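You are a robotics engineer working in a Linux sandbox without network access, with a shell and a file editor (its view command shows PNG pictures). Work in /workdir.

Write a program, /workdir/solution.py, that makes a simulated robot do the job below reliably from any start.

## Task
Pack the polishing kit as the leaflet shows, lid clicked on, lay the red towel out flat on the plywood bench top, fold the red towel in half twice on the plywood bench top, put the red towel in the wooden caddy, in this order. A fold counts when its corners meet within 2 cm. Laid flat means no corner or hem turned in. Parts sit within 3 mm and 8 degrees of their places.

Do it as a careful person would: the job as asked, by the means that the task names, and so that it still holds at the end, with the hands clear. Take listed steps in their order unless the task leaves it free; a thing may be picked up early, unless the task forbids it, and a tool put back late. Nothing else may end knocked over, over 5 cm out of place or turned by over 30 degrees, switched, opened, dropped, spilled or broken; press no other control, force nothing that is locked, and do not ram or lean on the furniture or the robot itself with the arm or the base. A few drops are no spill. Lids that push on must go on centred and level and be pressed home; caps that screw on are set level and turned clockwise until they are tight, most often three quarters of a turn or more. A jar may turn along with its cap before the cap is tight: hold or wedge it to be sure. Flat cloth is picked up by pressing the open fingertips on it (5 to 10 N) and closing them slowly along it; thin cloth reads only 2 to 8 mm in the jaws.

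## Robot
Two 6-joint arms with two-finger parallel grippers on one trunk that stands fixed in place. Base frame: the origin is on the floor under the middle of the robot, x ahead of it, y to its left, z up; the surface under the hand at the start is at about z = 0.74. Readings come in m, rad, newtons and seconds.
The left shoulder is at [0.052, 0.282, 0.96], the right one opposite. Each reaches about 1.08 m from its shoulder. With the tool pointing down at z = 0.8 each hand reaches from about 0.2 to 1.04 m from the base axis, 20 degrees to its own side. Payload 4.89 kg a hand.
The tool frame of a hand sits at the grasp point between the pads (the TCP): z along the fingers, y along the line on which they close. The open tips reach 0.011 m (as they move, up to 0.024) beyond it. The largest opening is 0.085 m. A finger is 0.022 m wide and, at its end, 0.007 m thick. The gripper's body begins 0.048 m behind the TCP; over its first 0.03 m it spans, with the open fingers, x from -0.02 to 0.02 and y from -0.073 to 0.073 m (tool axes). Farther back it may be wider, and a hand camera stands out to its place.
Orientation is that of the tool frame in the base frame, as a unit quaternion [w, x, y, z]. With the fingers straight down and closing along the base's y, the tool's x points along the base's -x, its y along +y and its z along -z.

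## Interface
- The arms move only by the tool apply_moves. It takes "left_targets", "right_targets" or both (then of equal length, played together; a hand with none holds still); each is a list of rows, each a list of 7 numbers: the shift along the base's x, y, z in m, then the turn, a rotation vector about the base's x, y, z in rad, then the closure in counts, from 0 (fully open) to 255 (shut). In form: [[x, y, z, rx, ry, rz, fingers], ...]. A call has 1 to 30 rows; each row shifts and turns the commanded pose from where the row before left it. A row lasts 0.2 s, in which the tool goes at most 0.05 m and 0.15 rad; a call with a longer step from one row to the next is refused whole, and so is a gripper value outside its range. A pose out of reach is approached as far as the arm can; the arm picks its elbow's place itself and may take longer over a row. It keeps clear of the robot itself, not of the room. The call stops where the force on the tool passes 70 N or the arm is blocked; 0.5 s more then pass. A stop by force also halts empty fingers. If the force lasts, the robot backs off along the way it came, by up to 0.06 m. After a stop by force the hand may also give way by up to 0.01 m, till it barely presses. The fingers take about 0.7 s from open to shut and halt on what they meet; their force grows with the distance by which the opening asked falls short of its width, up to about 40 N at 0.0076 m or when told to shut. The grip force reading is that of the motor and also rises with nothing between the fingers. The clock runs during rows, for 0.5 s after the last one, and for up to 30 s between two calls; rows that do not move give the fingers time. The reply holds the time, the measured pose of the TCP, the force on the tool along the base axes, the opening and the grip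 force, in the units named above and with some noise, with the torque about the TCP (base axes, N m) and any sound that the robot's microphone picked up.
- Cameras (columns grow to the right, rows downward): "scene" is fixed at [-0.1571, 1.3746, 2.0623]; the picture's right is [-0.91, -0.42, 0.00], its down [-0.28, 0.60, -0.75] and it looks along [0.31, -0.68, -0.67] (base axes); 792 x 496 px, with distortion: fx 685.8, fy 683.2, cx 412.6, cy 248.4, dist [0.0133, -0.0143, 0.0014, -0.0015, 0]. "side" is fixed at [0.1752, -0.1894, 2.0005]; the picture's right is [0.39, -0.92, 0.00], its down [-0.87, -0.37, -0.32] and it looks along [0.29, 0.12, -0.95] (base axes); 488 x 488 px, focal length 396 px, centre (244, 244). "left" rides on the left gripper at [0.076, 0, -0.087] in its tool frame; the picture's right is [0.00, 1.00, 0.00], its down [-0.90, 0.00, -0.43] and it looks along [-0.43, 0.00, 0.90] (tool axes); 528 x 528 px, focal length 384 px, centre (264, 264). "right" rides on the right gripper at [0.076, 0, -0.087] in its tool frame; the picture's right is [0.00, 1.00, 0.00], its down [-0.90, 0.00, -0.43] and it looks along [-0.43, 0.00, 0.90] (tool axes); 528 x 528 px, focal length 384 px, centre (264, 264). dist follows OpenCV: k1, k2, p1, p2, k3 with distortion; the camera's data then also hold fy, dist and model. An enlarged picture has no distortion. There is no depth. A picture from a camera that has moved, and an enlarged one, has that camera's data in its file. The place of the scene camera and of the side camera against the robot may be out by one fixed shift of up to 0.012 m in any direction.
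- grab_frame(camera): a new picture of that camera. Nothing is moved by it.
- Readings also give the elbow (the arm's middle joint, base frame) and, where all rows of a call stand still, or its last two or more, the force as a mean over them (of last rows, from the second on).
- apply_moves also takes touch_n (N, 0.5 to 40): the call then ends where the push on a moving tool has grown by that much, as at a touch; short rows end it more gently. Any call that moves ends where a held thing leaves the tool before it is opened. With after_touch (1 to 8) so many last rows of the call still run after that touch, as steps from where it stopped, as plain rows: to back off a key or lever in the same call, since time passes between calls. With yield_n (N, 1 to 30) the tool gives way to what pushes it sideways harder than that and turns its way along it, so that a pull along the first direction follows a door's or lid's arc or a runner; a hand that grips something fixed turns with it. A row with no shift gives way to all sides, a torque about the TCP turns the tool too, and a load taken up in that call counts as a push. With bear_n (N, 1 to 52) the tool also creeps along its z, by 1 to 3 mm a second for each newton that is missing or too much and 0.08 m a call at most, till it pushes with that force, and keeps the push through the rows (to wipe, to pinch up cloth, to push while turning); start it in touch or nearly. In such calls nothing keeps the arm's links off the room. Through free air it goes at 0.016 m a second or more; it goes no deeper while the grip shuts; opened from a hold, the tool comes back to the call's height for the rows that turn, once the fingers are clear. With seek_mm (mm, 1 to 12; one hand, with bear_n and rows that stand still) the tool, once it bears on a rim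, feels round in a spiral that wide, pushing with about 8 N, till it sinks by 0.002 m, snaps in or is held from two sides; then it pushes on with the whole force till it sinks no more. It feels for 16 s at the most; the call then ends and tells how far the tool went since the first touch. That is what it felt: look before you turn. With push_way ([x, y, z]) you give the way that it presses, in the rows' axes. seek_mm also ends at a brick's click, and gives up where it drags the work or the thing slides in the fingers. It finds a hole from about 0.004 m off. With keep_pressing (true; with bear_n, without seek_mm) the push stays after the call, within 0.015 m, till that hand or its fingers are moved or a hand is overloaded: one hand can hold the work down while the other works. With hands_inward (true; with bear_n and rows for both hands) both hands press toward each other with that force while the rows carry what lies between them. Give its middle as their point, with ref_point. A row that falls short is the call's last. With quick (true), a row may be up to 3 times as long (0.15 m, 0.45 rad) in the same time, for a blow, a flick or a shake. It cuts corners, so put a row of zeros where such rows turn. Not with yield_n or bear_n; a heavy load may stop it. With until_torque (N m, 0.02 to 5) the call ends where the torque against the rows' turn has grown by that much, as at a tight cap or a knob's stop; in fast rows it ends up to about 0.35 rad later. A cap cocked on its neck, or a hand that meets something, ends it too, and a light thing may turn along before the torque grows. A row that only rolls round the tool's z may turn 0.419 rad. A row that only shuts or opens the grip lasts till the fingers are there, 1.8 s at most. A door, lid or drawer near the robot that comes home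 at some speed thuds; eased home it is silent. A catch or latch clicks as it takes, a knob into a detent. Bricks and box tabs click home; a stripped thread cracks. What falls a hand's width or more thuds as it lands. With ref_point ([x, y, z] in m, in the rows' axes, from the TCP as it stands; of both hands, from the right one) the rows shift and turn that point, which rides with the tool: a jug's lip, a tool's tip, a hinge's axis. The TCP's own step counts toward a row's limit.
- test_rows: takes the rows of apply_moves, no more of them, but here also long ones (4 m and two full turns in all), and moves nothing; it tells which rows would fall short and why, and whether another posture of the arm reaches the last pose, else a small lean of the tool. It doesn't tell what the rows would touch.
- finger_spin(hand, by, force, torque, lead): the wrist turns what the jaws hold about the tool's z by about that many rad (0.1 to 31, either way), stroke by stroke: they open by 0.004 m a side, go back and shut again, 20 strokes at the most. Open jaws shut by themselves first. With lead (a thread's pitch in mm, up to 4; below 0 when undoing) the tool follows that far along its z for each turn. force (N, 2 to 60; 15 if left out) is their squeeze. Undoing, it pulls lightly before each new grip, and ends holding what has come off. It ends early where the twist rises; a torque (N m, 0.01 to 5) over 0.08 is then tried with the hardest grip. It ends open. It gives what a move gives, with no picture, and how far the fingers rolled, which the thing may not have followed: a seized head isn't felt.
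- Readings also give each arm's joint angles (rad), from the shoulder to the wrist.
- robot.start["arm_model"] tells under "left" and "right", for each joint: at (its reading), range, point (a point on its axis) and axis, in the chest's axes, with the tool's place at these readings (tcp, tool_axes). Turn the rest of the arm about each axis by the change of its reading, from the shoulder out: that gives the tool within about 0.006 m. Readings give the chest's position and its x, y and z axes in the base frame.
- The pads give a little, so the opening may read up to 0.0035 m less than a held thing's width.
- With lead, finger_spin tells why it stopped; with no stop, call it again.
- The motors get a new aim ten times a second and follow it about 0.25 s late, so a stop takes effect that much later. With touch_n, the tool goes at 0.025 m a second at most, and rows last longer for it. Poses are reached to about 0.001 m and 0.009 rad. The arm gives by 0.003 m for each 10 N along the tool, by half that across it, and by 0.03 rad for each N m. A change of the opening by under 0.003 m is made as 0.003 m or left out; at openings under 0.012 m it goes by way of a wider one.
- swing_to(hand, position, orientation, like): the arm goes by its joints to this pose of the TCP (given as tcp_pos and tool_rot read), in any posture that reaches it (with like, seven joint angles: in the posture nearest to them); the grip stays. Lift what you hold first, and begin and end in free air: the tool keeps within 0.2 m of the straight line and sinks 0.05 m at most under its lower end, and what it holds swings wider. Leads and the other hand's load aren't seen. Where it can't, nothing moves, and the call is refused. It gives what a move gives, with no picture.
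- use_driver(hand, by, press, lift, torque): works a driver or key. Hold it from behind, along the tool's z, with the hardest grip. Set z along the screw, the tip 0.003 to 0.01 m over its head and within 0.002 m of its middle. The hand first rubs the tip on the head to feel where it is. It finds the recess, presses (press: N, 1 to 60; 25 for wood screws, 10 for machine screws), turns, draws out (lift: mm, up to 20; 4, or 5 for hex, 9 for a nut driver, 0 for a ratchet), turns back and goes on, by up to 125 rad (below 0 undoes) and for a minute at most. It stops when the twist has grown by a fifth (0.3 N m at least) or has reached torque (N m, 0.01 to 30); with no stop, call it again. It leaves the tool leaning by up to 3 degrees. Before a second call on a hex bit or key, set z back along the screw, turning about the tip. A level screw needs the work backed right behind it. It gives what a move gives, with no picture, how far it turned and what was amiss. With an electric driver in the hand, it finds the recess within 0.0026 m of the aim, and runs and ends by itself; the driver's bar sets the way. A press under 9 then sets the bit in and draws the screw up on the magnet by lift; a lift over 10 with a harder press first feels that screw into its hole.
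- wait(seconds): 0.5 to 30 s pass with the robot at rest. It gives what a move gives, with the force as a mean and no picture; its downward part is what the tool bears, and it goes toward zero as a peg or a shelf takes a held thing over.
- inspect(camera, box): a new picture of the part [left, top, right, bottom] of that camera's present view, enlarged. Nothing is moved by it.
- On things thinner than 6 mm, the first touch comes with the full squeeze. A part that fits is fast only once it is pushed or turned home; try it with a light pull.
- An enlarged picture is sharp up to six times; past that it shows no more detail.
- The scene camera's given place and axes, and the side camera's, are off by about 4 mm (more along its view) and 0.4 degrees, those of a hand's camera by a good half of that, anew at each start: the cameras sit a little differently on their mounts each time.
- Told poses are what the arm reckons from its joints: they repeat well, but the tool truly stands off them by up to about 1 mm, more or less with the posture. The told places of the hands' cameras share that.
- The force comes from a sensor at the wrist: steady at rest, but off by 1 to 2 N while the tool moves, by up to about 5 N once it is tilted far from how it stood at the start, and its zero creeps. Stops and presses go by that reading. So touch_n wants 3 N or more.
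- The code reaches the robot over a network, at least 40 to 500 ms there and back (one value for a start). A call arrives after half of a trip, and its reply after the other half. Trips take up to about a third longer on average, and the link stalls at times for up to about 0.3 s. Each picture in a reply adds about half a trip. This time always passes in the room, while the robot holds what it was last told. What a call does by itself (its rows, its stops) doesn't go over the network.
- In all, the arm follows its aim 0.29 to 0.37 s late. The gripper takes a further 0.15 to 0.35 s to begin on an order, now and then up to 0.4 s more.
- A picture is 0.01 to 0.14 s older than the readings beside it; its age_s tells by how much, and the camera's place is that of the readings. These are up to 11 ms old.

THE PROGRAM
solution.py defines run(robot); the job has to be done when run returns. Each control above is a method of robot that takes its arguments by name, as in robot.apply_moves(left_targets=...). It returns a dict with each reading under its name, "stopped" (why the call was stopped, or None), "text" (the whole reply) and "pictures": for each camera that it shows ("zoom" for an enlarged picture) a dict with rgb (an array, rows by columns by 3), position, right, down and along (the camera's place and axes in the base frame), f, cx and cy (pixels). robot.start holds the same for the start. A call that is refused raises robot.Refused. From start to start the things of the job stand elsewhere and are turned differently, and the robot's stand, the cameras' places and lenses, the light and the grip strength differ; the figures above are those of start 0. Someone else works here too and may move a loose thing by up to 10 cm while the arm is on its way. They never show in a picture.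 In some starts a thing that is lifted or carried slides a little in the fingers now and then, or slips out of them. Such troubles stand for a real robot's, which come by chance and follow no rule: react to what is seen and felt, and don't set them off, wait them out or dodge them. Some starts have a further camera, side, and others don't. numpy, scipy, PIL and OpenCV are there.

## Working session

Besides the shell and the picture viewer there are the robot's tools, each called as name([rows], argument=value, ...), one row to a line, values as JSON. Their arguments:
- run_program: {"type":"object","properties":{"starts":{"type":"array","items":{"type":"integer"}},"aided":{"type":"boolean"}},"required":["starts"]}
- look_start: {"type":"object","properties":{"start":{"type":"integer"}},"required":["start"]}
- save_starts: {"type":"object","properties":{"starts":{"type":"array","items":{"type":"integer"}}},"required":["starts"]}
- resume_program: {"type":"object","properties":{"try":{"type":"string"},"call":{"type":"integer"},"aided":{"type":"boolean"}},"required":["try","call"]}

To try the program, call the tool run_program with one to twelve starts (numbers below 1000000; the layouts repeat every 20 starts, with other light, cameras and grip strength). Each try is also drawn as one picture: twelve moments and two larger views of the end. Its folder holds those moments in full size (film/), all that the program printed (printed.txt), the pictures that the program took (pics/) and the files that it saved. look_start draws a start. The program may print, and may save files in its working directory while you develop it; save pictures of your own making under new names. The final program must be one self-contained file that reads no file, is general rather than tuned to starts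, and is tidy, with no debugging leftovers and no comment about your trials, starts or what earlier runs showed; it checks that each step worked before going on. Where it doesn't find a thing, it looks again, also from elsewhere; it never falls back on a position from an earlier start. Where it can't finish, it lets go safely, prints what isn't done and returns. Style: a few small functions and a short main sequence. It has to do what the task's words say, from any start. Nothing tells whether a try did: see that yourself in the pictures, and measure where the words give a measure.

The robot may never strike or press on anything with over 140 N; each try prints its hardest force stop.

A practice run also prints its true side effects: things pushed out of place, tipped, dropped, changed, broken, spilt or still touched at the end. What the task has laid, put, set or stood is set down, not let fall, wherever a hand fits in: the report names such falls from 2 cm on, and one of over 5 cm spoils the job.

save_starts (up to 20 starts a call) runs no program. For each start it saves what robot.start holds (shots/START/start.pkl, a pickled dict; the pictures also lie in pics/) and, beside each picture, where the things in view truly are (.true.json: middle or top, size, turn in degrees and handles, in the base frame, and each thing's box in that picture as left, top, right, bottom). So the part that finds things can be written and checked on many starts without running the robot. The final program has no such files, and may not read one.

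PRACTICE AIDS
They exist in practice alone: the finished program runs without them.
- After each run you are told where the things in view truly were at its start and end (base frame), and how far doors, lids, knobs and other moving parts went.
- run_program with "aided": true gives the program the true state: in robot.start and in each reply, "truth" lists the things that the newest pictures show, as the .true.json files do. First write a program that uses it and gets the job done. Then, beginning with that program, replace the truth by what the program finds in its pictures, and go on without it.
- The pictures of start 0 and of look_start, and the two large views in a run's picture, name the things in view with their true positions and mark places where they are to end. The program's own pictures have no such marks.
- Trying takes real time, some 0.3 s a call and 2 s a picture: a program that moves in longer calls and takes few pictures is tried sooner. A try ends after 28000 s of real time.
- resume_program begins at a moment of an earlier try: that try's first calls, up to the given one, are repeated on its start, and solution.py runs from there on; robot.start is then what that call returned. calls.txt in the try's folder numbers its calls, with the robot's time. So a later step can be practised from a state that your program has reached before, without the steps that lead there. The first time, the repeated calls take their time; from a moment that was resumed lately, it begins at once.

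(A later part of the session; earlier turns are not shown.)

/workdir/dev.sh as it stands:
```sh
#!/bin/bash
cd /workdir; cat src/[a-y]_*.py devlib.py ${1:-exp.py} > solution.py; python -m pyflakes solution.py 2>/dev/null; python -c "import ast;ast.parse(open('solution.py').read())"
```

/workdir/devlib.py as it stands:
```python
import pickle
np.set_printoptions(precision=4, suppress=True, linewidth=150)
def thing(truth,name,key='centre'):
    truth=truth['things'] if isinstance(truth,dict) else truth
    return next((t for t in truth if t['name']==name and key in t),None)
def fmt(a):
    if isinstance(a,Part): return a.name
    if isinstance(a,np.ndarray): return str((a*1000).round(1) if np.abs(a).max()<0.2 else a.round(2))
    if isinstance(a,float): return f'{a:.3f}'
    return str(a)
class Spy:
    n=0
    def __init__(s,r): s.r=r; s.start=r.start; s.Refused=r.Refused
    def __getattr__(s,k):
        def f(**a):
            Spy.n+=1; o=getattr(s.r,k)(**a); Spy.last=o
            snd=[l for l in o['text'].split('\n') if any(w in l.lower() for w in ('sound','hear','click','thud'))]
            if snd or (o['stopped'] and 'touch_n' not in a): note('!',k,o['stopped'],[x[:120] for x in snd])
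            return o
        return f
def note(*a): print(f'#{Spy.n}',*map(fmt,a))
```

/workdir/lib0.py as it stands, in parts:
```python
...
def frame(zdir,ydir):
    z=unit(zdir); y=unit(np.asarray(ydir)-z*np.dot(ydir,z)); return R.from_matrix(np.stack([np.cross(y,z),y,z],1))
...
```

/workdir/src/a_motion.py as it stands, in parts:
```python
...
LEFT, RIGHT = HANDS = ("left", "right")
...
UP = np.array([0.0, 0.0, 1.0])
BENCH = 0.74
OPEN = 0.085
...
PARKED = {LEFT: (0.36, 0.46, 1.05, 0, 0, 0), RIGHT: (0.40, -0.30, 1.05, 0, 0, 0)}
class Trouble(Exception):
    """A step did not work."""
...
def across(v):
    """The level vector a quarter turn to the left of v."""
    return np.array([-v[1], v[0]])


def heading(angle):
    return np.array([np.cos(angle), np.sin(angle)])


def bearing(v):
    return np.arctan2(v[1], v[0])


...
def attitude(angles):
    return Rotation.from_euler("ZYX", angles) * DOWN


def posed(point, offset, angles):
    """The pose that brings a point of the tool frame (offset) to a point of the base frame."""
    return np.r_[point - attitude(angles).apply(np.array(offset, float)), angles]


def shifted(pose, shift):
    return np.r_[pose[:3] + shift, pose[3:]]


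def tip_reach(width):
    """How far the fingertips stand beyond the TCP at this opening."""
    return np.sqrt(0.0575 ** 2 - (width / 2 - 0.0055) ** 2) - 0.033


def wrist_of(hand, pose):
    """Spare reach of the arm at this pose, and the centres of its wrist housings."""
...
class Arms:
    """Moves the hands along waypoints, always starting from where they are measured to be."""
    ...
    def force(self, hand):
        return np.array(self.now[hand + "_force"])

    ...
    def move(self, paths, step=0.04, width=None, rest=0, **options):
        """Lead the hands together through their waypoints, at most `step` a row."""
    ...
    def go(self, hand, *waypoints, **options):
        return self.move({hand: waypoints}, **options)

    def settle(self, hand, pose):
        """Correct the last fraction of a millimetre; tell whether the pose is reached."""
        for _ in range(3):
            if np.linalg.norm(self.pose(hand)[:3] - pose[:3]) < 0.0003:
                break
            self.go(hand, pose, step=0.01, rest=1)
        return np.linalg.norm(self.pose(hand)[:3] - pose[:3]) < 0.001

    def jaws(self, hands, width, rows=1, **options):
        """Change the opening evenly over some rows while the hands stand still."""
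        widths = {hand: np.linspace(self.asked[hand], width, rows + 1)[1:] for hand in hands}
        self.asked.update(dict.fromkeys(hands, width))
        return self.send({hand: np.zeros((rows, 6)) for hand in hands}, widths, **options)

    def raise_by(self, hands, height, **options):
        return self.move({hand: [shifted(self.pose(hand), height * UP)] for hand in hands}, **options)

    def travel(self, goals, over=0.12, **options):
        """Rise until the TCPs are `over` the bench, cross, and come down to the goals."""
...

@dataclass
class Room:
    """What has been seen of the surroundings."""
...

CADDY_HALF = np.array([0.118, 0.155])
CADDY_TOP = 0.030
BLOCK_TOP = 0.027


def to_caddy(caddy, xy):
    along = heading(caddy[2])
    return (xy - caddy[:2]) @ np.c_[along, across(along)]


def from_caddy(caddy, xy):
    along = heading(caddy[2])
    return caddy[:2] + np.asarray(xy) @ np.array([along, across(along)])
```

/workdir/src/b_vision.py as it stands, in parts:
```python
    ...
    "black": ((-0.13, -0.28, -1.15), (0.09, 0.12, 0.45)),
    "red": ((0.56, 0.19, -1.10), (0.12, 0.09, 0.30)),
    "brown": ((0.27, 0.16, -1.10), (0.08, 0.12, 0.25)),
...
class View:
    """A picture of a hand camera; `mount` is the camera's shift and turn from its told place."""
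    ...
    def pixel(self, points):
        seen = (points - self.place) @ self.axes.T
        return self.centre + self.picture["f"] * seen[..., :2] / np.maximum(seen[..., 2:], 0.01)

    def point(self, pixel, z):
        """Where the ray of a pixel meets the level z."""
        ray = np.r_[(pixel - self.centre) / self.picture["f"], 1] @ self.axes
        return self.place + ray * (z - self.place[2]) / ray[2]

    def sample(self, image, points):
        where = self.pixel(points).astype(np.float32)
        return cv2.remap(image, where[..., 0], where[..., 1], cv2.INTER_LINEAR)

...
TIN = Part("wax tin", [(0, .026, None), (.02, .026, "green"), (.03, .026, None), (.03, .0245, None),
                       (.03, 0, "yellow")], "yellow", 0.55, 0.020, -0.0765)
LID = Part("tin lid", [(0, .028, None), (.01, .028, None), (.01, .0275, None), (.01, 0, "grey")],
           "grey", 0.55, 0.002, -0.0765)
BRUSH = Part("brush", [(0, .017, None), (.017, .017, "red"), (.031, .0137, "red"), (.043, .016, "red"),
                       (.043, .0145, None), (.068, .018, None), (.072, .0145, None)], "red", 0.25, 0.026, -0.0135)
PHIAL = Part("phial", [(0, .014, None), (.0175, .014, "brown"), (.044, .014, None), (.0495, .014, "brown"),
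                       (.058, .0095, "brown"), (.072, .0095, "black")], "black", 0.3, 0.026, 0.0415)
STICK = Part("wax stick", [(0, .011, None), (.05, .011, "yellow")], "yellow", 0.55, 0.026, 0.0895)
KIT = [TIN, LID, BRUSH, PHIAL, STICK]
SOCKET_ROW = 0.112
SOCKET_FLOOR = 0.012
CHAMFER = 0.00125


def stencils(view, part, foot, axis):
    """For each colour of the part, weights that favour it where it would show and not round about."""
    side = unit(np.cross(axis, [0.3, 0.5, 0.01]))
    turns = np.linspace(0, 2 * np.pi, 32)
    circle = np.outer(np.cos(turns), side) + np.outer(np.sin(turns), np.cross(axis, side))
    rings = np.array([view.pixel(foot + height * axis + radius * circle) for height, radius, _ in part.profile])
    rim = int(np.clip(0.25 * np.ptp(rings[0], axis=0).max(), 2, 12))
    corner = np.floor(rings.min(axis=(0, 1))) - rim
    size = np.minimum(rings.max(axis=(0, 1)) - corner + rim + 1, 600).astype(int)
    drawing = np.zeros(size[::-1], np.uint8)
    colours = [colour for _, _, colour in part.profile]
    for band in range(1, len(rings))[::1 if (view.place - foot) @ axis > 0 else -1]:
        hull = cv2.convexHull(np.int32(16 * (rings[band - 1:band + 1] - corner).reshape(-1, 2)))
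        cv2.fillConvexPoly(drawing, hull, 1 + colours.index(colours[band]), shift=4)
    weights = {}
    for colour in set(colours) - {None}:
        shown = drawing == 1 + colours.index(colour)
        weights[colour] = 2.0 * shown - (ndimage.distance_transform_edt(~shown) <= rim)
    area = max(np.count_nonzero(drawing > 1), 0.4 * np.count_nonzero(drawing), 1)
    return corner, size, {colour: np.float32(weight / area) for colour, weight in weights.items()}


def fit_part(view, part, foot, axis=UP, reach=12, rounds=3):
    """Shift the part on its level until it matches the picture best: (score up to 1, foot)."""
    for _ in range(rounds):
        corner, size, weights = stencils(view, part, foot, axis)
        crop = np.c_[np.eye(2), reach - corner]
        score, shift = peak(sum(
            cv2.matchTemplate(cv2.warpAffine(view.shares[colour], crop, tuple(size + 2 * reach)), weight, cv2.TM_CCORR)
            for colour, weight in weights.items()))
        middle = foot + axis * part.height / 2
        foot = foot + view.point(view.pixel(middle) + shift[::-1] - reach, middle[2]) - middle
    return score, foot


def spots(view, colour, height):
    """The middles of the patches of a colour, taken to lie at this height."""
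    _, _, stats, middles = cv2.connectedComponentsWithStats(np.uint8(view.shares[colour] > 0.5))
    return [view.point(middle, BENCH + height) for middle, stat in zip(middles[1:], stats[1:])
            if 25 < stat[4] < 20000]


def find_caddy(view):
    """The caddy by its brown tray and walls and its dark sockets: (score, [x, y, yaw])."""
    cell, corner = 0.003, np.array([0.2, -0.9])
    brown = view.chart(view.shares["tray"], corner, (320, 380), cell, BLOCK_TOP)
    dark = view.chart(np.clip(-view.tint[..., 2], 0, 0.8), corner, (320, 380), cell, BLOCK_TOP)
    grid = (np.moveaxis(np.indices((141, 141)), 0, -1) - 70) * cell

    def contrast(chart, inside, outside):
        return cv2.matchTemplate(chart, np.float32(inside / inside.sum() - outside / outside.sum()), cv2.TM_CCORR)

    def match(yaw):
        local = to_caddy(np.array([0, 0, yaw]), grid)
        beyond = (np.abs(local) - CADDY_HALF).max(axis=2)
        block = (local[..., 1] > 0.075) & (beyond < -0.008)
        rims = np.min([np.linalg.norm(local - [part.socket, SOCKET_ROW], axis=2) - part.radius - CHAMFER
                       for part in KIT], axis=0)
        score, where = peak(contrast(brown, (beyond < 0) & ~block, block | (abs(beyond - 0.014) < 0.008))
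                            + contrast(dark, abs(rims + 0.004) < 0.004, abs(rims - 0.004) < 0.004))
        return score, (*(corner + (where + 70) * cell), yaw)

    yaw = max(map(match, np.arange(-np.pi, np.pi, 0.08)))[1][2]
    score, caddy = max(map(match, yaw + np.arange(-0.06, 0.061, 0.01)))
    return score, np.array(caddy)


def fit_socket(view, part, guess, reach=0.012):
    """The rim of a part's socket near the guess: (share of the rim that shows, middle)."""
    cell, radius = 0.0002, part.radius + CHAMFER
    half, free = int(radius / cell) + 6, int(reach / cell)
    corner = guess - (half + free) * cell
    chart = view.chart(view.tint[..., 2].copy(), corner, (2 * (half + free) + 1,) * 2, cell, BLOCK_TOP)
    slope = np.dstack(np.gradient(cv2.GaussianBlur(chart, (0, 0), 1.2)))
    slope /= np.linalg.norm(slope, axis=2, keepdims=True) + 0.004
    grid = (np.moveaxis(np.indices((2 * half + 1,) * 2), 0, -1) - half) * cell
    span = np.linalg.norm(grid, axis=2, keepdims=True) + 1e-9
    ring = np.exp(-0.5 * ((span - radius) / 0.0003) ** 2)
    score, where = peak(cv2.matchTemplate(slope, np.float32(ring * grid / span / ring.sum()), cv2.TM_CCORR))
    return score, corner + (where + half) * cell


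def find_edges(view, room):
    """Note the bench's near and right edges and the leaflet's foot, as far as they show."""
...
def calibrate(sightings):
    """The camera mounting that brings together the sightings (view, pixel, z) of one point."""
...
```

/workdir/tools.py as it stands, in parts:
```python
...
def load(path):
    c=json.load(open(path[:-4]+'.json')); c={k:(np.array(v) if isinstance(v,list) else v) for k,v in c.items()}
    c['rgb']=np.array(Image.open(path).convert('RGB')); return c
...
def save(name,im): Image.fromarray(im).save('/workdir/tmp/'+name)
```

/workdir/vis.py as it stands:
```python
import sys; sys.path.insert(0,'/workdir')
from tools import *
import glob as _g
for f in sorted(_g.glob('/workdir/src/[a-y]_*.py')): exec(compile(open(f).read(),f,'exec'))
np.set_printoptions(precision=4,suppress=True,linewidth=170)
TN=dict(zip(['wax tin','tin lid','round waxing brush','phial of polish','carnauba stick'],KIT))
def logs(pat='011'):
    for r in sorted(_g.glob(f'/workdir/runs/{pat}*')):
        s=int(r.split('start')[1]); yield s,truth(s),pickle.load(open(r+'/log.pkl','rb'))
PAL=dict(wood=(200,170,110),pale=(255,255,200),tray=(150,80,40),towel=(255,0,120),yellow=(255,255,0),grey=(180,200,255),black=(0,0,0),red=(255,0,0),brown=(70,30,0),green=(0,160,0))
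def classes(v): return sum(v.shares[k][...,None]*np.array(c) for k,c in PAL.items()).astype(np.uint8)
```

View /workdir/tmp/s.png

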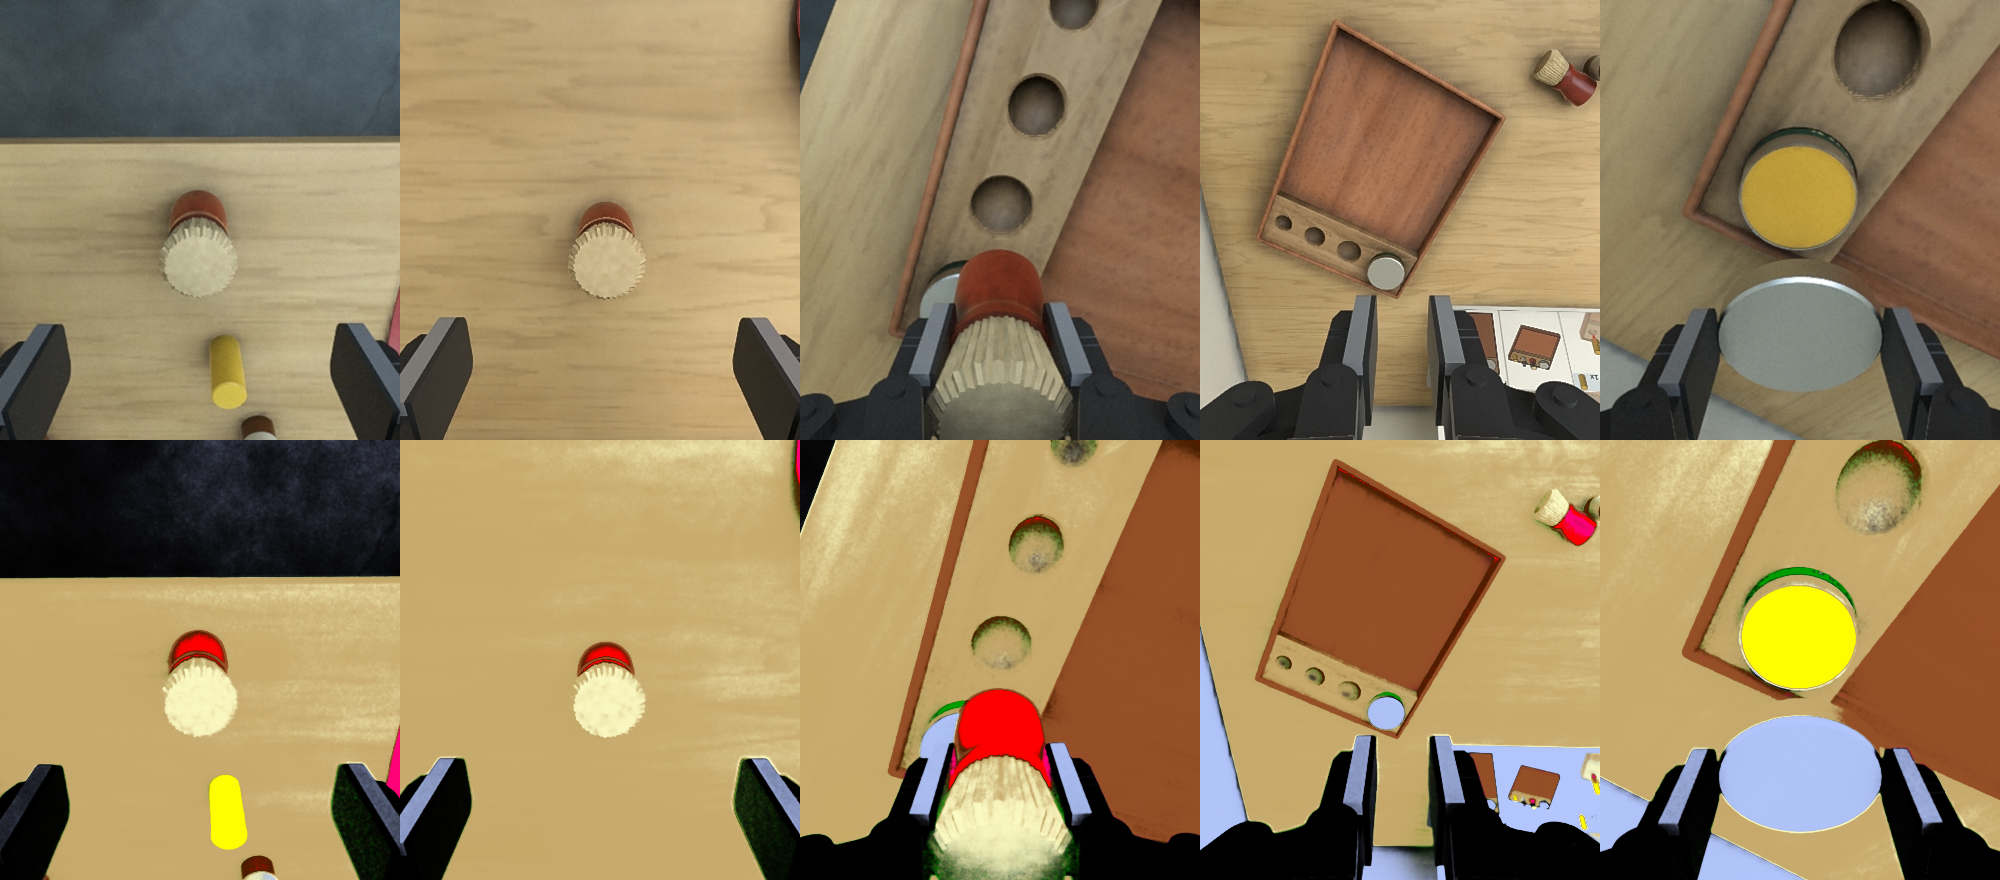

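```bash
cd /workdir && python - <<'E'
s=open('src/a_motion.py').read()
a=s.index("@dataclass\nclass Room")
s=s[:a]+'''CADDY_HALF = np.array([0.118, 0.155])
CADDY_TOP, BLOCK_TOP, SOCKET_FLOOR, TRAY_FLOOR = 0.030, 0.027, 0.012, 0.005
BLOCK_EDGE, SOCKET_ROW = 0.075, 0.112       # across the caddy, from its middle


def to_caddy(caddy, xy):
    along = heading(caddy[2])
    return (xy - caddy[:2]) @ np.c_[along, across(along)]


def from_caddy(caddy, xy):
    along = heading(caddy[2])
    return caddy[:2] + np.asarray(xy) @ np.array([along, across(along)])


def hand_balls(pose, width):
    """Balls (x, y, z, radius) that cover fingers, gripper and camera; the fingertips come first."""
    half, tip = width / 2, tip_reach(width)
    balls = [(x, side * y, z, radius) for x, y, z, radius in [
        (-0.008, half + 0.004, tip - 0.004, 0.004), (0.008, half + 0.004, tip - 0.004, 0.004),
        (0, half + 0.004, tip - 0.022, 0.011), (0, half + 0.012, tip - 0.045, 0.016),
        (0, 0.05, -0.065, 0.024)] for side in (-1, 1)]
    balls = np.array(balls + [(0, 0, -0.07, 0.025), (0, 0, -0.12, 0.045), (0.085, 0, -0.1, 0.03)])
    return np.c_[pose[:3] + attitude(pose[3:]).apply(balls[:, :3]), balls[:, 3]]


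@dataclass
class Room:
    """What has been seen of the surroundings."""
    front: float = 0.3                      # x of the bench's near edge
    wall: float = -0.58                     # y of the bench's right edge, where the wall begins
    leaflet: float = 0.8                    # x of the leaflet's foot
    caddy: np.ndarray = None                # x, y, yaw
    places: dict = field(default_factory=dict)      # for each part, its foot and its axis

    def level(self, xy):
        """The height of what a thing at this place rests on."""
        if self.caddy is None or (np.abs(local := to_caddy(self.caddy, xy[:2])) > CADDY_HALF).any():
            return 0.0
        return BLOCK_TOP if local[1] > BLOCK_EDGE else TRAY_FLOOR

    def obstacles(self, points, ignore=()):
        """For each low obstacle, the points' level distance from it and their height over it."""
        local = to_caddy(self.caddy, points[:, :2])
        outside = (np.abs(local) - CADDY_HALF).max(axis=1)
        inside = np.minimum(-outside - 0.008, BLOCK_EDGE - local[:, 1])
        found = [] if "caddy" in ignore else [(np.maximum(outside, inside), points[:, 2] - BENCH - CADDY_TOP)]
        for part, (foot, axis) in self.places.items():
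            if part not in ignore:
                along = np.clip((points[:, :2] - foot[:2]) @ axis[:2], 0, part.height)
                aside = np.linalg.norm(points[:, :2] - foot[:2] - np.outer(along, axis[:2]), axis=1)
                top = foot[2] + (part.height if axis[2] > 0.5 else part.radius)
                found.append((aside - part.radius, points[:, 2] - top))
        return found

    def clearance(self, hand, pose, width, ignore=()):
        """The least room left to hand and wrist at this pose; spare reach counts as room too."""
        spare, housings = wrist_of(hand, pose)
        balls = np.r_[hand_balls(pose, width), np.c_[housings, [0.06] * 3]]
        x, y, z, radius = balls.T
        gaps = [y - self.wall, 0.8 * (self.leaflet - x) + 0.58 * (z - BENCH), np.where(radius > 0.02, z - BENCH, 1)]
        gaps += [np.maximum(aside, above) for aside, above in self.obstacles(balls, ignore)]
        return min(spare - 0.005, (np.array(gaps) - radius).min())

    def best_pose(self, hand, options, width, ignore=(), enough=0.02):
        """Of (pose, cost) options, the cheapest one that leaves room; and its worth."""
        worths = [min(self.clearance(hand, pose, width, ignore), enough) - cost for pose, cost in options]
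        return options[int(np.argmax(worths))][0], max(worths)


'''
s=s.replace('''        return np.linalg.norm(self.pose(hand)[:3] - pose[:3]) < 0.001
''','''        return np.linalg.norm(self.pose(hand)[:3] - pose[:3]) < 0.003
''').replace("for _ in range(3):\n            if np.linalg.norm(self.pose(hand)[:3] - pose[:3]) < 0.0003:","for _ in range(3):\n            if np.linalg.norm(self.pose(hand)[:2] - pose[:2]) < 0.0004:")
open('src/a_motion.py','w').write(s)

s=open('src/b_vision.py').read()
s=s.replace('SOCKET_ROW = 0.112\nSOCKET_FLOOR = 0.012\n','')
s=s.replace('"red": ((0.56, 0.19, -1.10), (0.12, 0.09, 0.30)),','"red": ((0.52, 0.13, -1.00), (0.12, 0.12, 0.30)),')
s=s.replace('''(.043, .0145, None), (.068, .018, None), (.072, .0145, None)], "red", 0.25,''','''(.043, .0145, None), (.066, .018, None), (.072, .016, "pale")], "red", 0.4,''')
s=s.replace("def stencils(view, part, foot, axis):","def stencils(view, part, foot, axis, sunk):")
s=s.replace("rings = np.array([view.pixel(foot + height * axis + radius * circle) for height, radius, _ in part.profile])","rings = np.array([view.pixel(foot + max(height, sunk) * axis + radius * circle)\n                      for height, radius, _ in part.profile])")
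s=s.replace("def fit_part(view, part, foot, axis=UP, reach=12, rounds=3):","def fit_part(view, part, foot, axis=UP, reach=12, rounds=3, sunk=0.0):").replace("stencils(view, part, foot, axis)\n","stencils(view, part, foot, axis, sunk)\n")
s=s.replace("block = (local[..., 1] > 0.075)","block = (local[..., 1] > BLOCK_EDGE)")
a=s.index("def spots"); b=s.index("def find_caddy")
s=s[:a]+'''def fit_lying(view, part, middle):
    """The best match of the part on its side about this point of its support: (score, foot, axis)."""
    def lying(angle, middle, reach):
        axis = np.r_[heading(angle), 0]
        score, foot = fit_part(view, part, middle - axis * part.height / 2, axis, reach, rounds=1)
        return score, angle, foot + axis * part.height / 2

    reach = int(0.025 * view.picture["f"] / np.linalg.norm(middle - view.place))
    score, angle, middle = max(lying(angle, middle + part.radius * UP, reach) for angle in np.arange(0, 6.2, 0.39))
    for step in (0.13, 0.04):
        score, angle, middle = max(lying(angle + turn * step, middle, 8) for turn in range(-2, 3))
    axis = np.r_[heading(angle), 0]
    return score, middle - axis * part.height / 2, axis


def spots(view, colour, height):
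    """The middles of the patches of a colour, taken to lie at this height."""
    _, _, stats, middles = cv2.connectedComponentsWithStats(np.uint8(view.shares[colour] > 0.5))
    return [view.point(middle, BENCH + height) for middle, stat in zip(middles[1:], stats[1:])
            if 25 < stat[4] < 30000]


'''+s[b:]
s=s.replace('''def fit_socket(''','''def caddy_stays(view, caddy):
    """Whether the socket block still shows where it was, with brown wood on both sides."""
    along = np.linspace(-0.105, 0.105, 60)
    agreement = []
    for row, height, brown in [(0.06, TRAY_FLOOR, 1), (0.081, BLOCK_TOP, 0), (0.143, BLOCK_TOP, 0),
                               (0.151, CADDY_TOP, 1)]:
        points = np.c_[from_caddy(caddy, np.c_[along, [row] * 60]), [BENCH + height] * 60]
        shown = (np.abs(view.pixel(points) - [264, 130]) < [255, 125]).all(axis=1)
        share = view.sample(view.shares["tray"] + view.shares["brown"], points[None])[0]
        agreement += list(np.abs(share - brown)[shown] < 0.5)
    return len(agreement) < 20 or np.mean(agreement) > 0.65


def fit_socket(''')
open('src/b_vision.py','w').write(s)
E
cat > src/c_kit.py <<'E'
# ---------------------------------------------------------------- finding the kit

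class Job:
    """The robot and all that it has found out."""

    def __init__(self, robot):
        self.robot, self.arms, self.room = robot, Arms(robot), Room()
        self.mounts = {hand: np.zeros(6) for hand in HANDS}
        self.packed = []

    def look(self, hand=RIGHT):
        return View(self.robot.grab_frame(camera=hand)["pictures"][hand], self.mounts[hand])

    def look_from(self, pose):
        self.arms.travel({RIGHT: pose}, 0.125, rest=2, width=OPEN)
        return self.look()


def in_sight(view, point):
    column, row = view.pixel(point)
    return 25 < column < 503 and 15 < row < (430 if abs(column - 264) < 70 else 300)


def find_part(view, room, part):
    """The part's foot and axis as this picture shows them, or None."""
    fits = []
    for spot in spots(view, part.key, 0.6 * part.height):
        if in_sight(view, spot) and room.front < spot[0] < room.leaflet + 0.03 and spot[1] > room.wall:
            ground = at(spot, room.level(spot))
            score, foot = fit_part(view, part, ground, reach=25)
            fits.append((score + 0.05, foot, UP))
            if part is not LID and 0.1 < score < 0.8:
                fits.append(fit_lying(view, part, ground))
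    if part is STICK and TIN in room.places:
        fits = [fit for fit in fits if np.linalg.norm(fit[1] + fit[2] * 0.025 - room.places[TIN][0] - 0.025 * UP) > 0.03]
    score, *place = max(fits, key=lambda fit: fit[0], default=(0,))
    return place if score > part.sure else None


def notice_parts(job, view):
    """Note where this picture shows the loose parts; give those that it shows."""
    seen = {part: find_part(view, job.room, part) for part in KIT[:1] if part not in job.packed}
    job.room.places.update({part: place for part, place in seen.items() if place})
    seen.update({part: find_part(view, job.room, part) for part in KIT[1:] if part not in job.packed})
    job.room.places.update({part: place for part, place in seen.items() if place})
    return [part for part, place in seen.items() if place]


def survey(job):
    """Look over the bench from several places until the caddy and all loose parts are found."""
    room, views = job.room, []
    room.caddy, room.places = None, {}
    for ahead, y, z, yaw in [(0.15, -0.3, 1.2, 0), (0.1, 0, 1.17, 0), (0.22, -0.18, 1.15, 0.7),
                             (0.04, -0.35, 1.15, 0), (0.1, 0.08, 1.08, 0.6)]:
        views.append(job.look_from((room.front + ahead, y, z, yaw, -0.05, 0)))
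        if room.caddy is None and (found := find_caddy(views[-1]))[0] > 0.6:
            room.caddy = found[1]
            room.places.update({part: (seat_of(room, part), UP) for part in job.packed})
        notice_parts(job, views[-1])
        if room.caddy is not None and len(room.places) == len(KIT):
            return views
    missing = ["caddy"] if room.caddy is None else [part.name for part in KIT if part not in room.places]
    raise Trouble("cannot see the " + " and the ".join(missing))


def calibrate_camera(job):
    """Look at the tin with the hand turned several ways, to learn how the camera really sits."""
    views, (foot, _) = survey(job), job.room.places[TIN]
    for yaw in (-1.6, 1.6, 0):
        options = [(posed(foot, (0.02, 0, 0.14), (turn, lean, 0)), 0.03 * abs(lean) + 0.004 * abs(turn - yaw))
                   for turn, lean in product(YAWS, LEANS)]
        views.append(job.look_from(job.room.best_pose(RIGHT, options, OPEN)[0]))
    fits = [(view, *fit_part(view, TIN, foot)) for view in views]
    tops = [(view, place + TIN.height * UP) for view, score, place in fits if score > 0.7]
    if min(score for _, score, _ in fits[-3:]) < 0.7 or np.ptp([top for _, top in tops], axis=0).max() > 0.015:
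        raise Trouble("the tin did not stay in one place")
    job.mounts[RIGHT] = calibrate([(view, view.pixel(top), top[2]) for view, top in tops])


# ---------------------------------------------------------------- handling the kit

YAWS = np.arange(-2.2, 2.21, 0.2)
LEANS = np.arange(-0.6, 0.61, 0.1)


@dataclass
class Grip:
    """A part in the right hand: its foot and its axis in the tool frame."""
    part: Part
    foot: np.ndarray
    axis: np.ndarray

    @classmethod
    def at(cls, part, place, pose):
        back = attitude(pose[3:]).inv()
        return cls(part, back.apply(place[0] - pose[:3]), back.apply(place[1].copy()))

    def place(self, pose):
        turn = attitude(pose[3:])
        return pose[:3] + turn.apply(self.foot), turn.apply(self.axis)

    def upright(self, foot, yaw):
        """The pose that stands the part on this point."""
        return posed(foot, self.foot, (yaw, np.arctan2(self.axis[0], -self.axis[2]), 0))


def grasp_pose(part, place, angles):
    """The pose that has the fingertips on both sides of the part."""
    foot, axis = place
    corner = 0.011 * abs(np.sin(angles[1]))
    if axis[2] > 0.5:
        tips = foot + (part.grip + corner) * UP
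    else:
        tips = foot + axis * (0.5 * part.height - 0.002) + (0.003 + corner - part.radius) * UP
    return posed(tips, (0, 0, tip_reach(2 * part.radius)), angles)


def seat_of(room, part):
    """Where the part's foot is to end."""
    return at(from_caddy(room.caddy, [part.socket, SOCKET_ROW]), SOCKET_FLOOR + 0.022 * (part is LID))


def plan_seating(room, part):
    """Angles of the hand for taking the standing part and for seating it, with one lean for both."""
    plans = []
    for lean in LEANS:
        (take, first), (put, second) = [
            room.best_pose(RIGHT, [(grasp_pose(part, place, (yaw, lean, 0)), 0.002 * abs(yaw)) for yaw in YAWS],
                           2 * part.radius + spare, ignore)
            for place, spare, ignore in [(room.places[part], 0.016, [part]),
                                         ((seat_of(room, part), UP), 0.008, [part, TIN, "caddy"])]]
        plans.append((min(first, second) + 0.2 * (first + second) - 0.025 * abs(lean), take[3:], put[3:]))
    return max(plans, key=lambda plan: plan[0])[1:]


def sight_seat(job, part, angles):
    """Look at the part's socket, or at the tin for the lid, from close by."""
    seat = seat_of(job.room, part)
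    view = job.look_from(shifted(grasp_pose(part, (seat, UP), angles), 0.09 * UP))
    if part is LID:
        score, middle = fit_part(view, TIN, at(seat, SOCKET_FLOOR), reach=20, sunk=BLOCK_TOP - SOCKET_FLOOR)
    else:
        score, middle = fit_socket(view, part, seat[:2])
    note("seat", part, float(score), middle[:2] - seat[:2])
    if score < 0.65:
        raise Trouble(f"the place for the {part.name} is not where it was")
    job.room.caddy[:2] += middle[:2] - seat[:2]


def take(job, part, angles):
    """Come down on the part in stages, looking at it each time, and grip it."""
    arms, room, width = job.arms, job.room, 2 * part.radius + 0.016
    for over in (0.1, 0.06):
        before = room.places[part]
        pose = shifted(grasp_pose(part, before, angles), over * UP)
        if part not in notice_parts(job, job.look_from(pose)):
            raise Trouble(f"the {part.name} is not where it was")
        if np.abs(np.subtract(room.places[part], before) / [[0.012], [0.4]]).max() > 1:
            raise Trouble(f"the {part.name} has moved")
    pose = grasp_pose(part, room.places[part], angles)
    arms.go(RIGHT, shifted(pose, 0.06 * UP), width=width, rest=2)
    if not (arms.go(RIGHT, pose, step=0.01, touch_n=4) and arms.settle(RIGHT, pose)):
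        raise Trouble(f"the way down to the {part.name} is blocked")
    score, foot = fit_part(job.look(), part, *room.places[part], reach=25)
    note("around", part, float(score), foot - room.places[part][0])
    if score < 0.6 * part.sure or np.linalg.norm(foot - room.places[part][0]) > 0.005:
        raise Trouble(f"the {part.name} is not between the fingers")
    arms.jaws([RIGHT], 2 * part.radius - 0.003, rows=3)
    arms.jaws([RIGHT], 2 * part.radius - 0.016, rows=3)
    if abs(arms.width(RIGHT) - 2 * part.radius + 0.002) > 0.006:
        raise Trouble(f"the {part.name} is not in the hand")
    grip = Grip.at(part, room.places.pop(part), pose)
    grip.foot[1] = 0
    return grip


def lift_needed(room, grip, pose):
    """How far the pose must rise for hand and part to clear what is under and beside them."""
    (foot, axis), radius = grip.place(pose), grip.part.radius
    ends = np.array([foot, foot + axis * grip.part.height]) + radius * abs(axis[2]) * UP
    balls = np.r_[hand_balls(pose, 2 * radius), np.c_[ends, [radius] * 2]]
    lifts = [np.where(aside < balls[:, 3] + 0.012, balls[:, 3] + 0.008 - above, -1)
             for aside, above in room.obstacles(balls)]
    return max(np.max(lifts), BENCH + room.level(foot) + 0.004 - (balls[-2:, 2] - radius).min(),
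               BENCH + 0.003 - (balls[:-2, 2] - balls[:-2, 3]).min())


def carry(job, grip, goal):
    """Bring the held part over the goal, slowly and no higher than the things on the way need."""
    room, start, routes = job.room, job.arms.pose(RIGHT), []
    way = goal - start
    count = 3 + int(max(np.linalg.norm(way[:2]) / 0.015, np.abs(way[3:]).sum() / 0.12))
    share = np.linspace(0, 1, count)
    for bulge, skew in [(0, 1), *product((-0.16, -0.1, -0.05, 0.05, 0.1, 0.16), (0.6, 1.6))]:
        poses = start + np.outer(share, way)
        poses[:, :2] += np.outer(bulge * np.sin(np.pi * share ** skew), across(heading(bearing(way))))
        heights = poses[:, 2] + [lift_needed(room, grip, pose) for pose in poses]
        heights[-1] = max(heights[-1], goal[2])
        steps = np.abs(np.subtract.outer(range(count), range(count)))
        poses[:, 2] = (heights - 0.012 * np.maximum(steps - 1, 0)).max(axis=1)
        feet = np.array([grip.place(pose)[0] for pose in poses])
        tight = min(min(room.clearance(RIGHT, pose, 2 * grip.part.radius) for pose in poses[1:-1:2]),
                    feet[1:, 0].min() - room.front - 0.03, 0)
        length = np.linalg.norm(np.diff(poses[:, :2], axis=0), axis=1).sum()
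        routes.append((length * (np.mean(feet[:, 2]) - BENCH + 0.03) - tight, poses))
    if not job.arms.go(RIGHT, *min(routes, key=lambda route: route[0])[1], goal, step=0.024, rest=1):
        raise Trouble(f"the {grip.part.name} slipped out")


def set_down(job, grip, pose, slack=0.008):
    """Lower the held part until it rests; give how far over the pose that was."""
    job.arms.go(RIGHT, shifted(pose, -slack * UP), step=0.002, touch_n=9)
    return job.arms.pose(RIGHT)[2] - pose[2]


def let_go(job):
    """Open the right hand a little and lift it clear."""
    arms = job.arms
    arms.jaws([RIGHT], min(OPEN, arms.width(RIGHT) + 0.012), rows=3)
    clear = np.r_[arms.pose(RIGHT)[:2], max(arms.pose(RIGHT)[2], BENCH + 0.125), arms.pose(RIGHT)[3:]]
    arms.go(RIGHT, clear, step=0.02) or arms.go(RIGHT, clear, step=0.02)


def seat_part(job, grip, yaw):
    """Carry the held part to its seat and set it in."""
    arms, room, part = job.arms, job.room, grip.part
    seat, depth = seat_of(room, part), 0.009 if part is LID else BLOCK_TOP - SOCKET_FLOOR
    carry(job, grip, grip.upright(seat + (depth + 0.008) * UP, yaw))
    view = job.look()
    inhand(job, view, grip)
    if not caddy_stays(view, room.caddy):
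        raise Trouble("the caddy has moved")
    arms.settle(RIGHT, grip.upright(seat + (depth + 0.008) * UP, yaw))
    short = set_down(job, grip, grip.upright(seat, yaw))
    note("down", part, short, arms.force(RIGHT))
    if short > 0.006:
        arms.jaws([RIGHT], arms.asked[RIGHT], rows=2, bear_n=12, seek_mm=4, push_way=[0, 0, -1])
        note("seek", part, arms.pose(RIGHT)[:3] - grip.upright(seat, yaw)[:3], arms.now["text"][-300:])
    let_go(job)


def press_lid(job, angles):
    """Press the lid home with two fingertips; it must click."""
    arms = job.arms
    pose = posed(seat_of(job.room, LID) + LID.height * UP, (0, 0, tip_reach(0.03)), angles)
    arms.go(RIGHT, shifted(pose, 0.015 * UP), width=0.03, step=0.02, rest=2)
    arms.go(RIGHT, shifted(pose, -0.006 * UP), step=0.002, touch_n=5)
    note("touch", LID, arms.pose(RIGHT)[:3] - pose[:3], arms.force(RIGHT))
    arms.jaws([RIGHT], 0.03, rows=8, bear_n=35, push_way=[0, 0, -1])
    note("press", LID, arms.pose(RIGHT)[:3] - pose[:3])
    arms.raise_by([RIGHT], 0.004, step=0.002)
    let_go(job)


def is_seated(job, part, angles):
    seat = seat_of(job.room, part)
    view = job.look_from(shifted(grasp_pose(part, (seat, UP), angles), 0.085 * UP))
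    score, foot = fit_part(view, part, seat, reach=25, sunk=BENCH + BLOCK_TOP - seat[2])
    note("seated", part, float(score), foot - seat)
    return score > part.sure and np.linalg.norm(foot - seat) < 0.003


def pack(job, part):
    """One try at getting the part into its place."""
    room = job.room
    if room.places[part][1][2] < 0.5:
        raise SystemExit("lying")
    taking, putting = plan_seating(room, part)
    sight_seat(job, part, putting)
    seat_part(job, take(job, part, taking), putting[0])
    if not is_seated(job, part, putting):
        raise Trouble(f"the {part.name} does not sit in its place")
    if part is LID:
        press_lid(job, putting)
        is_seated(job, part, putting)
    room.places[part] = (seat_of(room, part), UP)
    job.packed.append(part)


def pack_kit(job):
    job.arms.move({LEFT: [PARKED[LEFT]], RIGHT: [(0.48, -0.3, 1.2, 0, 0, 0)]}, rest=1)
    find_edges(job.look(), job.room)
    calibrate_camera(job)
    for part in KIT:
        for _ in range(5):
            try:
                pack(job, part)
                break
            except Trouble as trouble:
                note("TROUBLE", trouble, job.arms.pose(RIGHT).round(3).tolist())
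                let_go(job)
                survey(job)


E
cat >> devlib.py <<'E'
TRUE={'wax tin':'wax tin','tin lid':'tin lid','brush':'round waxing brush','phial':'phial of polish','wax stick':'carnauba stick'}
def inhand(job,view,grip):
    pose=job.arms.pose(RIGHT); foot,axis=grip.place(pose); back=attitude(pose[3:]).inv()
    sc,f=fit_part(view,grip.part,foot,axis,reach=30)
    t=thing(Spy.last['truth'],TRUE[grip.part.name]) if 'truth' in Spy.last else None
    note('inhand',grip.part,float(sc),back.apply(f-foot),*( ('true',back.apply(np.array(t['centre'])-foot-axis*grip.part.height/2),np.diff(t['foot_top_z'])) if t else ()))
E
./dev.sh; cat > tmp/t6.py <<'E'
from vis import *
import time
for f,xy in [('012_start8/pics/066',(.534,-.042)),('012_start14/pics/073',(.612,.009)),('012_start14/pics/107',None),('012_start14/pics/109',None),('012_start14/pics/112',None)]:
    c=load(f'runs/{f}_right.png'); v=View(c); r=Room(0.35,-.6,.8 if '14' in f else .95); t0=time.time()
    print(f,[(p.name,np.round(find_part(v,r,p),3).tolist()) for p in (BRUSH,PHIAL,STICK) if find_part(v,r,p)],round(time.time()-t0,2))
    if xy: print(fit_part(v,BRUSH,at(xy)))
    else: print(fit_lying(v,BRUSH,at((.445,-.096))))
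E
./py tmp/t6.py
```

```text
012_start8/pics/066 [('brush', [[0.534, -0.041, 0.74], [0.0, 0.0, 1.0]]), ('wax stick', [[0.633, -0.023, 0.74], [0.0, 0.0, 1.0]])] 0.43
(np.float32(0.673594), array([ 0.5338, -0.0409,  0.74  ]))
012_start14/pics/073 [('brush', [[0.612, 0.01, 0.74], [0.0, 0.0, 1.0]])] 0.71
(np.float32(0.63343424), array([0.6116, 0.01  , 0.74  ]))
012_start14/pics/107 [('phial', [[0.435, -0.055, 0.74], [0.0, 0.0, 1.0]])] 0.19
(np.float32(0.30064967), array([ 0.4468, -0.0986,  0.757 ]), array([0.4713, 0.882 , 0.    ]))
012_start14/pics/109 [('brush', [[0.444, -0.103, 0.757], [0.471, 0.882, 0.0]]), ('phial', [[0.434, -0.056, 0.74], [0.0, 0.0, 1.0]]), ('wax stick', [[0.389, 0.11, 0.74], [0.0, 0.0, 1.0]])] 0.26
(np.float32(0.4002788), array([ 0.4662, -0.0675,  0.757 ]), array([-0.5991, -0.8007,  0.    ]))
012_start14/pics/112 [('phial', [[0.433, -0.054, 0.74], [0.0, 0.0, 1.0]])] 0.19
(np.float32(0.39556712), array([ 0.4641, -0.0658,  0.757 ]), array([-0.5247, -0.8513,  0.    ]))
```

```bash
cd /workdir && cat > tmp/t6.py <<'E'
from vis import *
ims=[]
for f in ['012_start14/pics/107','012_start14/pics/109','012_start14/pics/112','012_start14/pics/114']:
    c=load(f'runs/{f}_right.png'); v=View(c); u,w=v.pixel(np.array([.445,-.096,.757])).astype(int); u=min(u,528-50); w=max(w,50)
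    ax=np.array([-.55,-.83,0]); 
    for d in (-.028,-.018,-.005,.015,.025): print(v.sample(v.tint.astype(np.float32),(np.array([.445,-.096,.757])+d*ax)[None,None])[0,0].round(2),end=' ')
    print()
    ims.append(np.vstack([cv2.resize(x[w-50:w+50,u-50:u+50],(400,400),interpolation=cv2.INTER_CUBIC) for x in (c['rgb'],classes(v))]))
save('s.png',np.hstack(ims))
E
./py tmp/t6.py
```

```text
[ 0.46 -0.19 -0.81] [ 0.38 -0.24 -0.73] [ 0.49 -0.15 -0.85] [-0.05 -0.06  0.12] [-0.05 -0.05  0.09] 
[ 0.44 -0.21 -0.89] [ 0.46 -0.21 -0.94] [ 0.36 -0.25 -0.81] [-0.05 -0.06 -0.02] [-0.04 -0.04 -0.06] 
[ 0.58 -0.08 -1.02] [ 0.54 -0.12 -0.97] [ 0.56 -0.11 -1.03] [-0.04 -0.03  0.01] [-0.04 -0.04  0.01] 
[ 0.42 -0.21 -0.74] [ 0.29 -0.29 -0.53] [ 0.42 -0.18 -0.79] [-0.05 -0.05  0.08] [-0.05 -0.03  0.02] 
```

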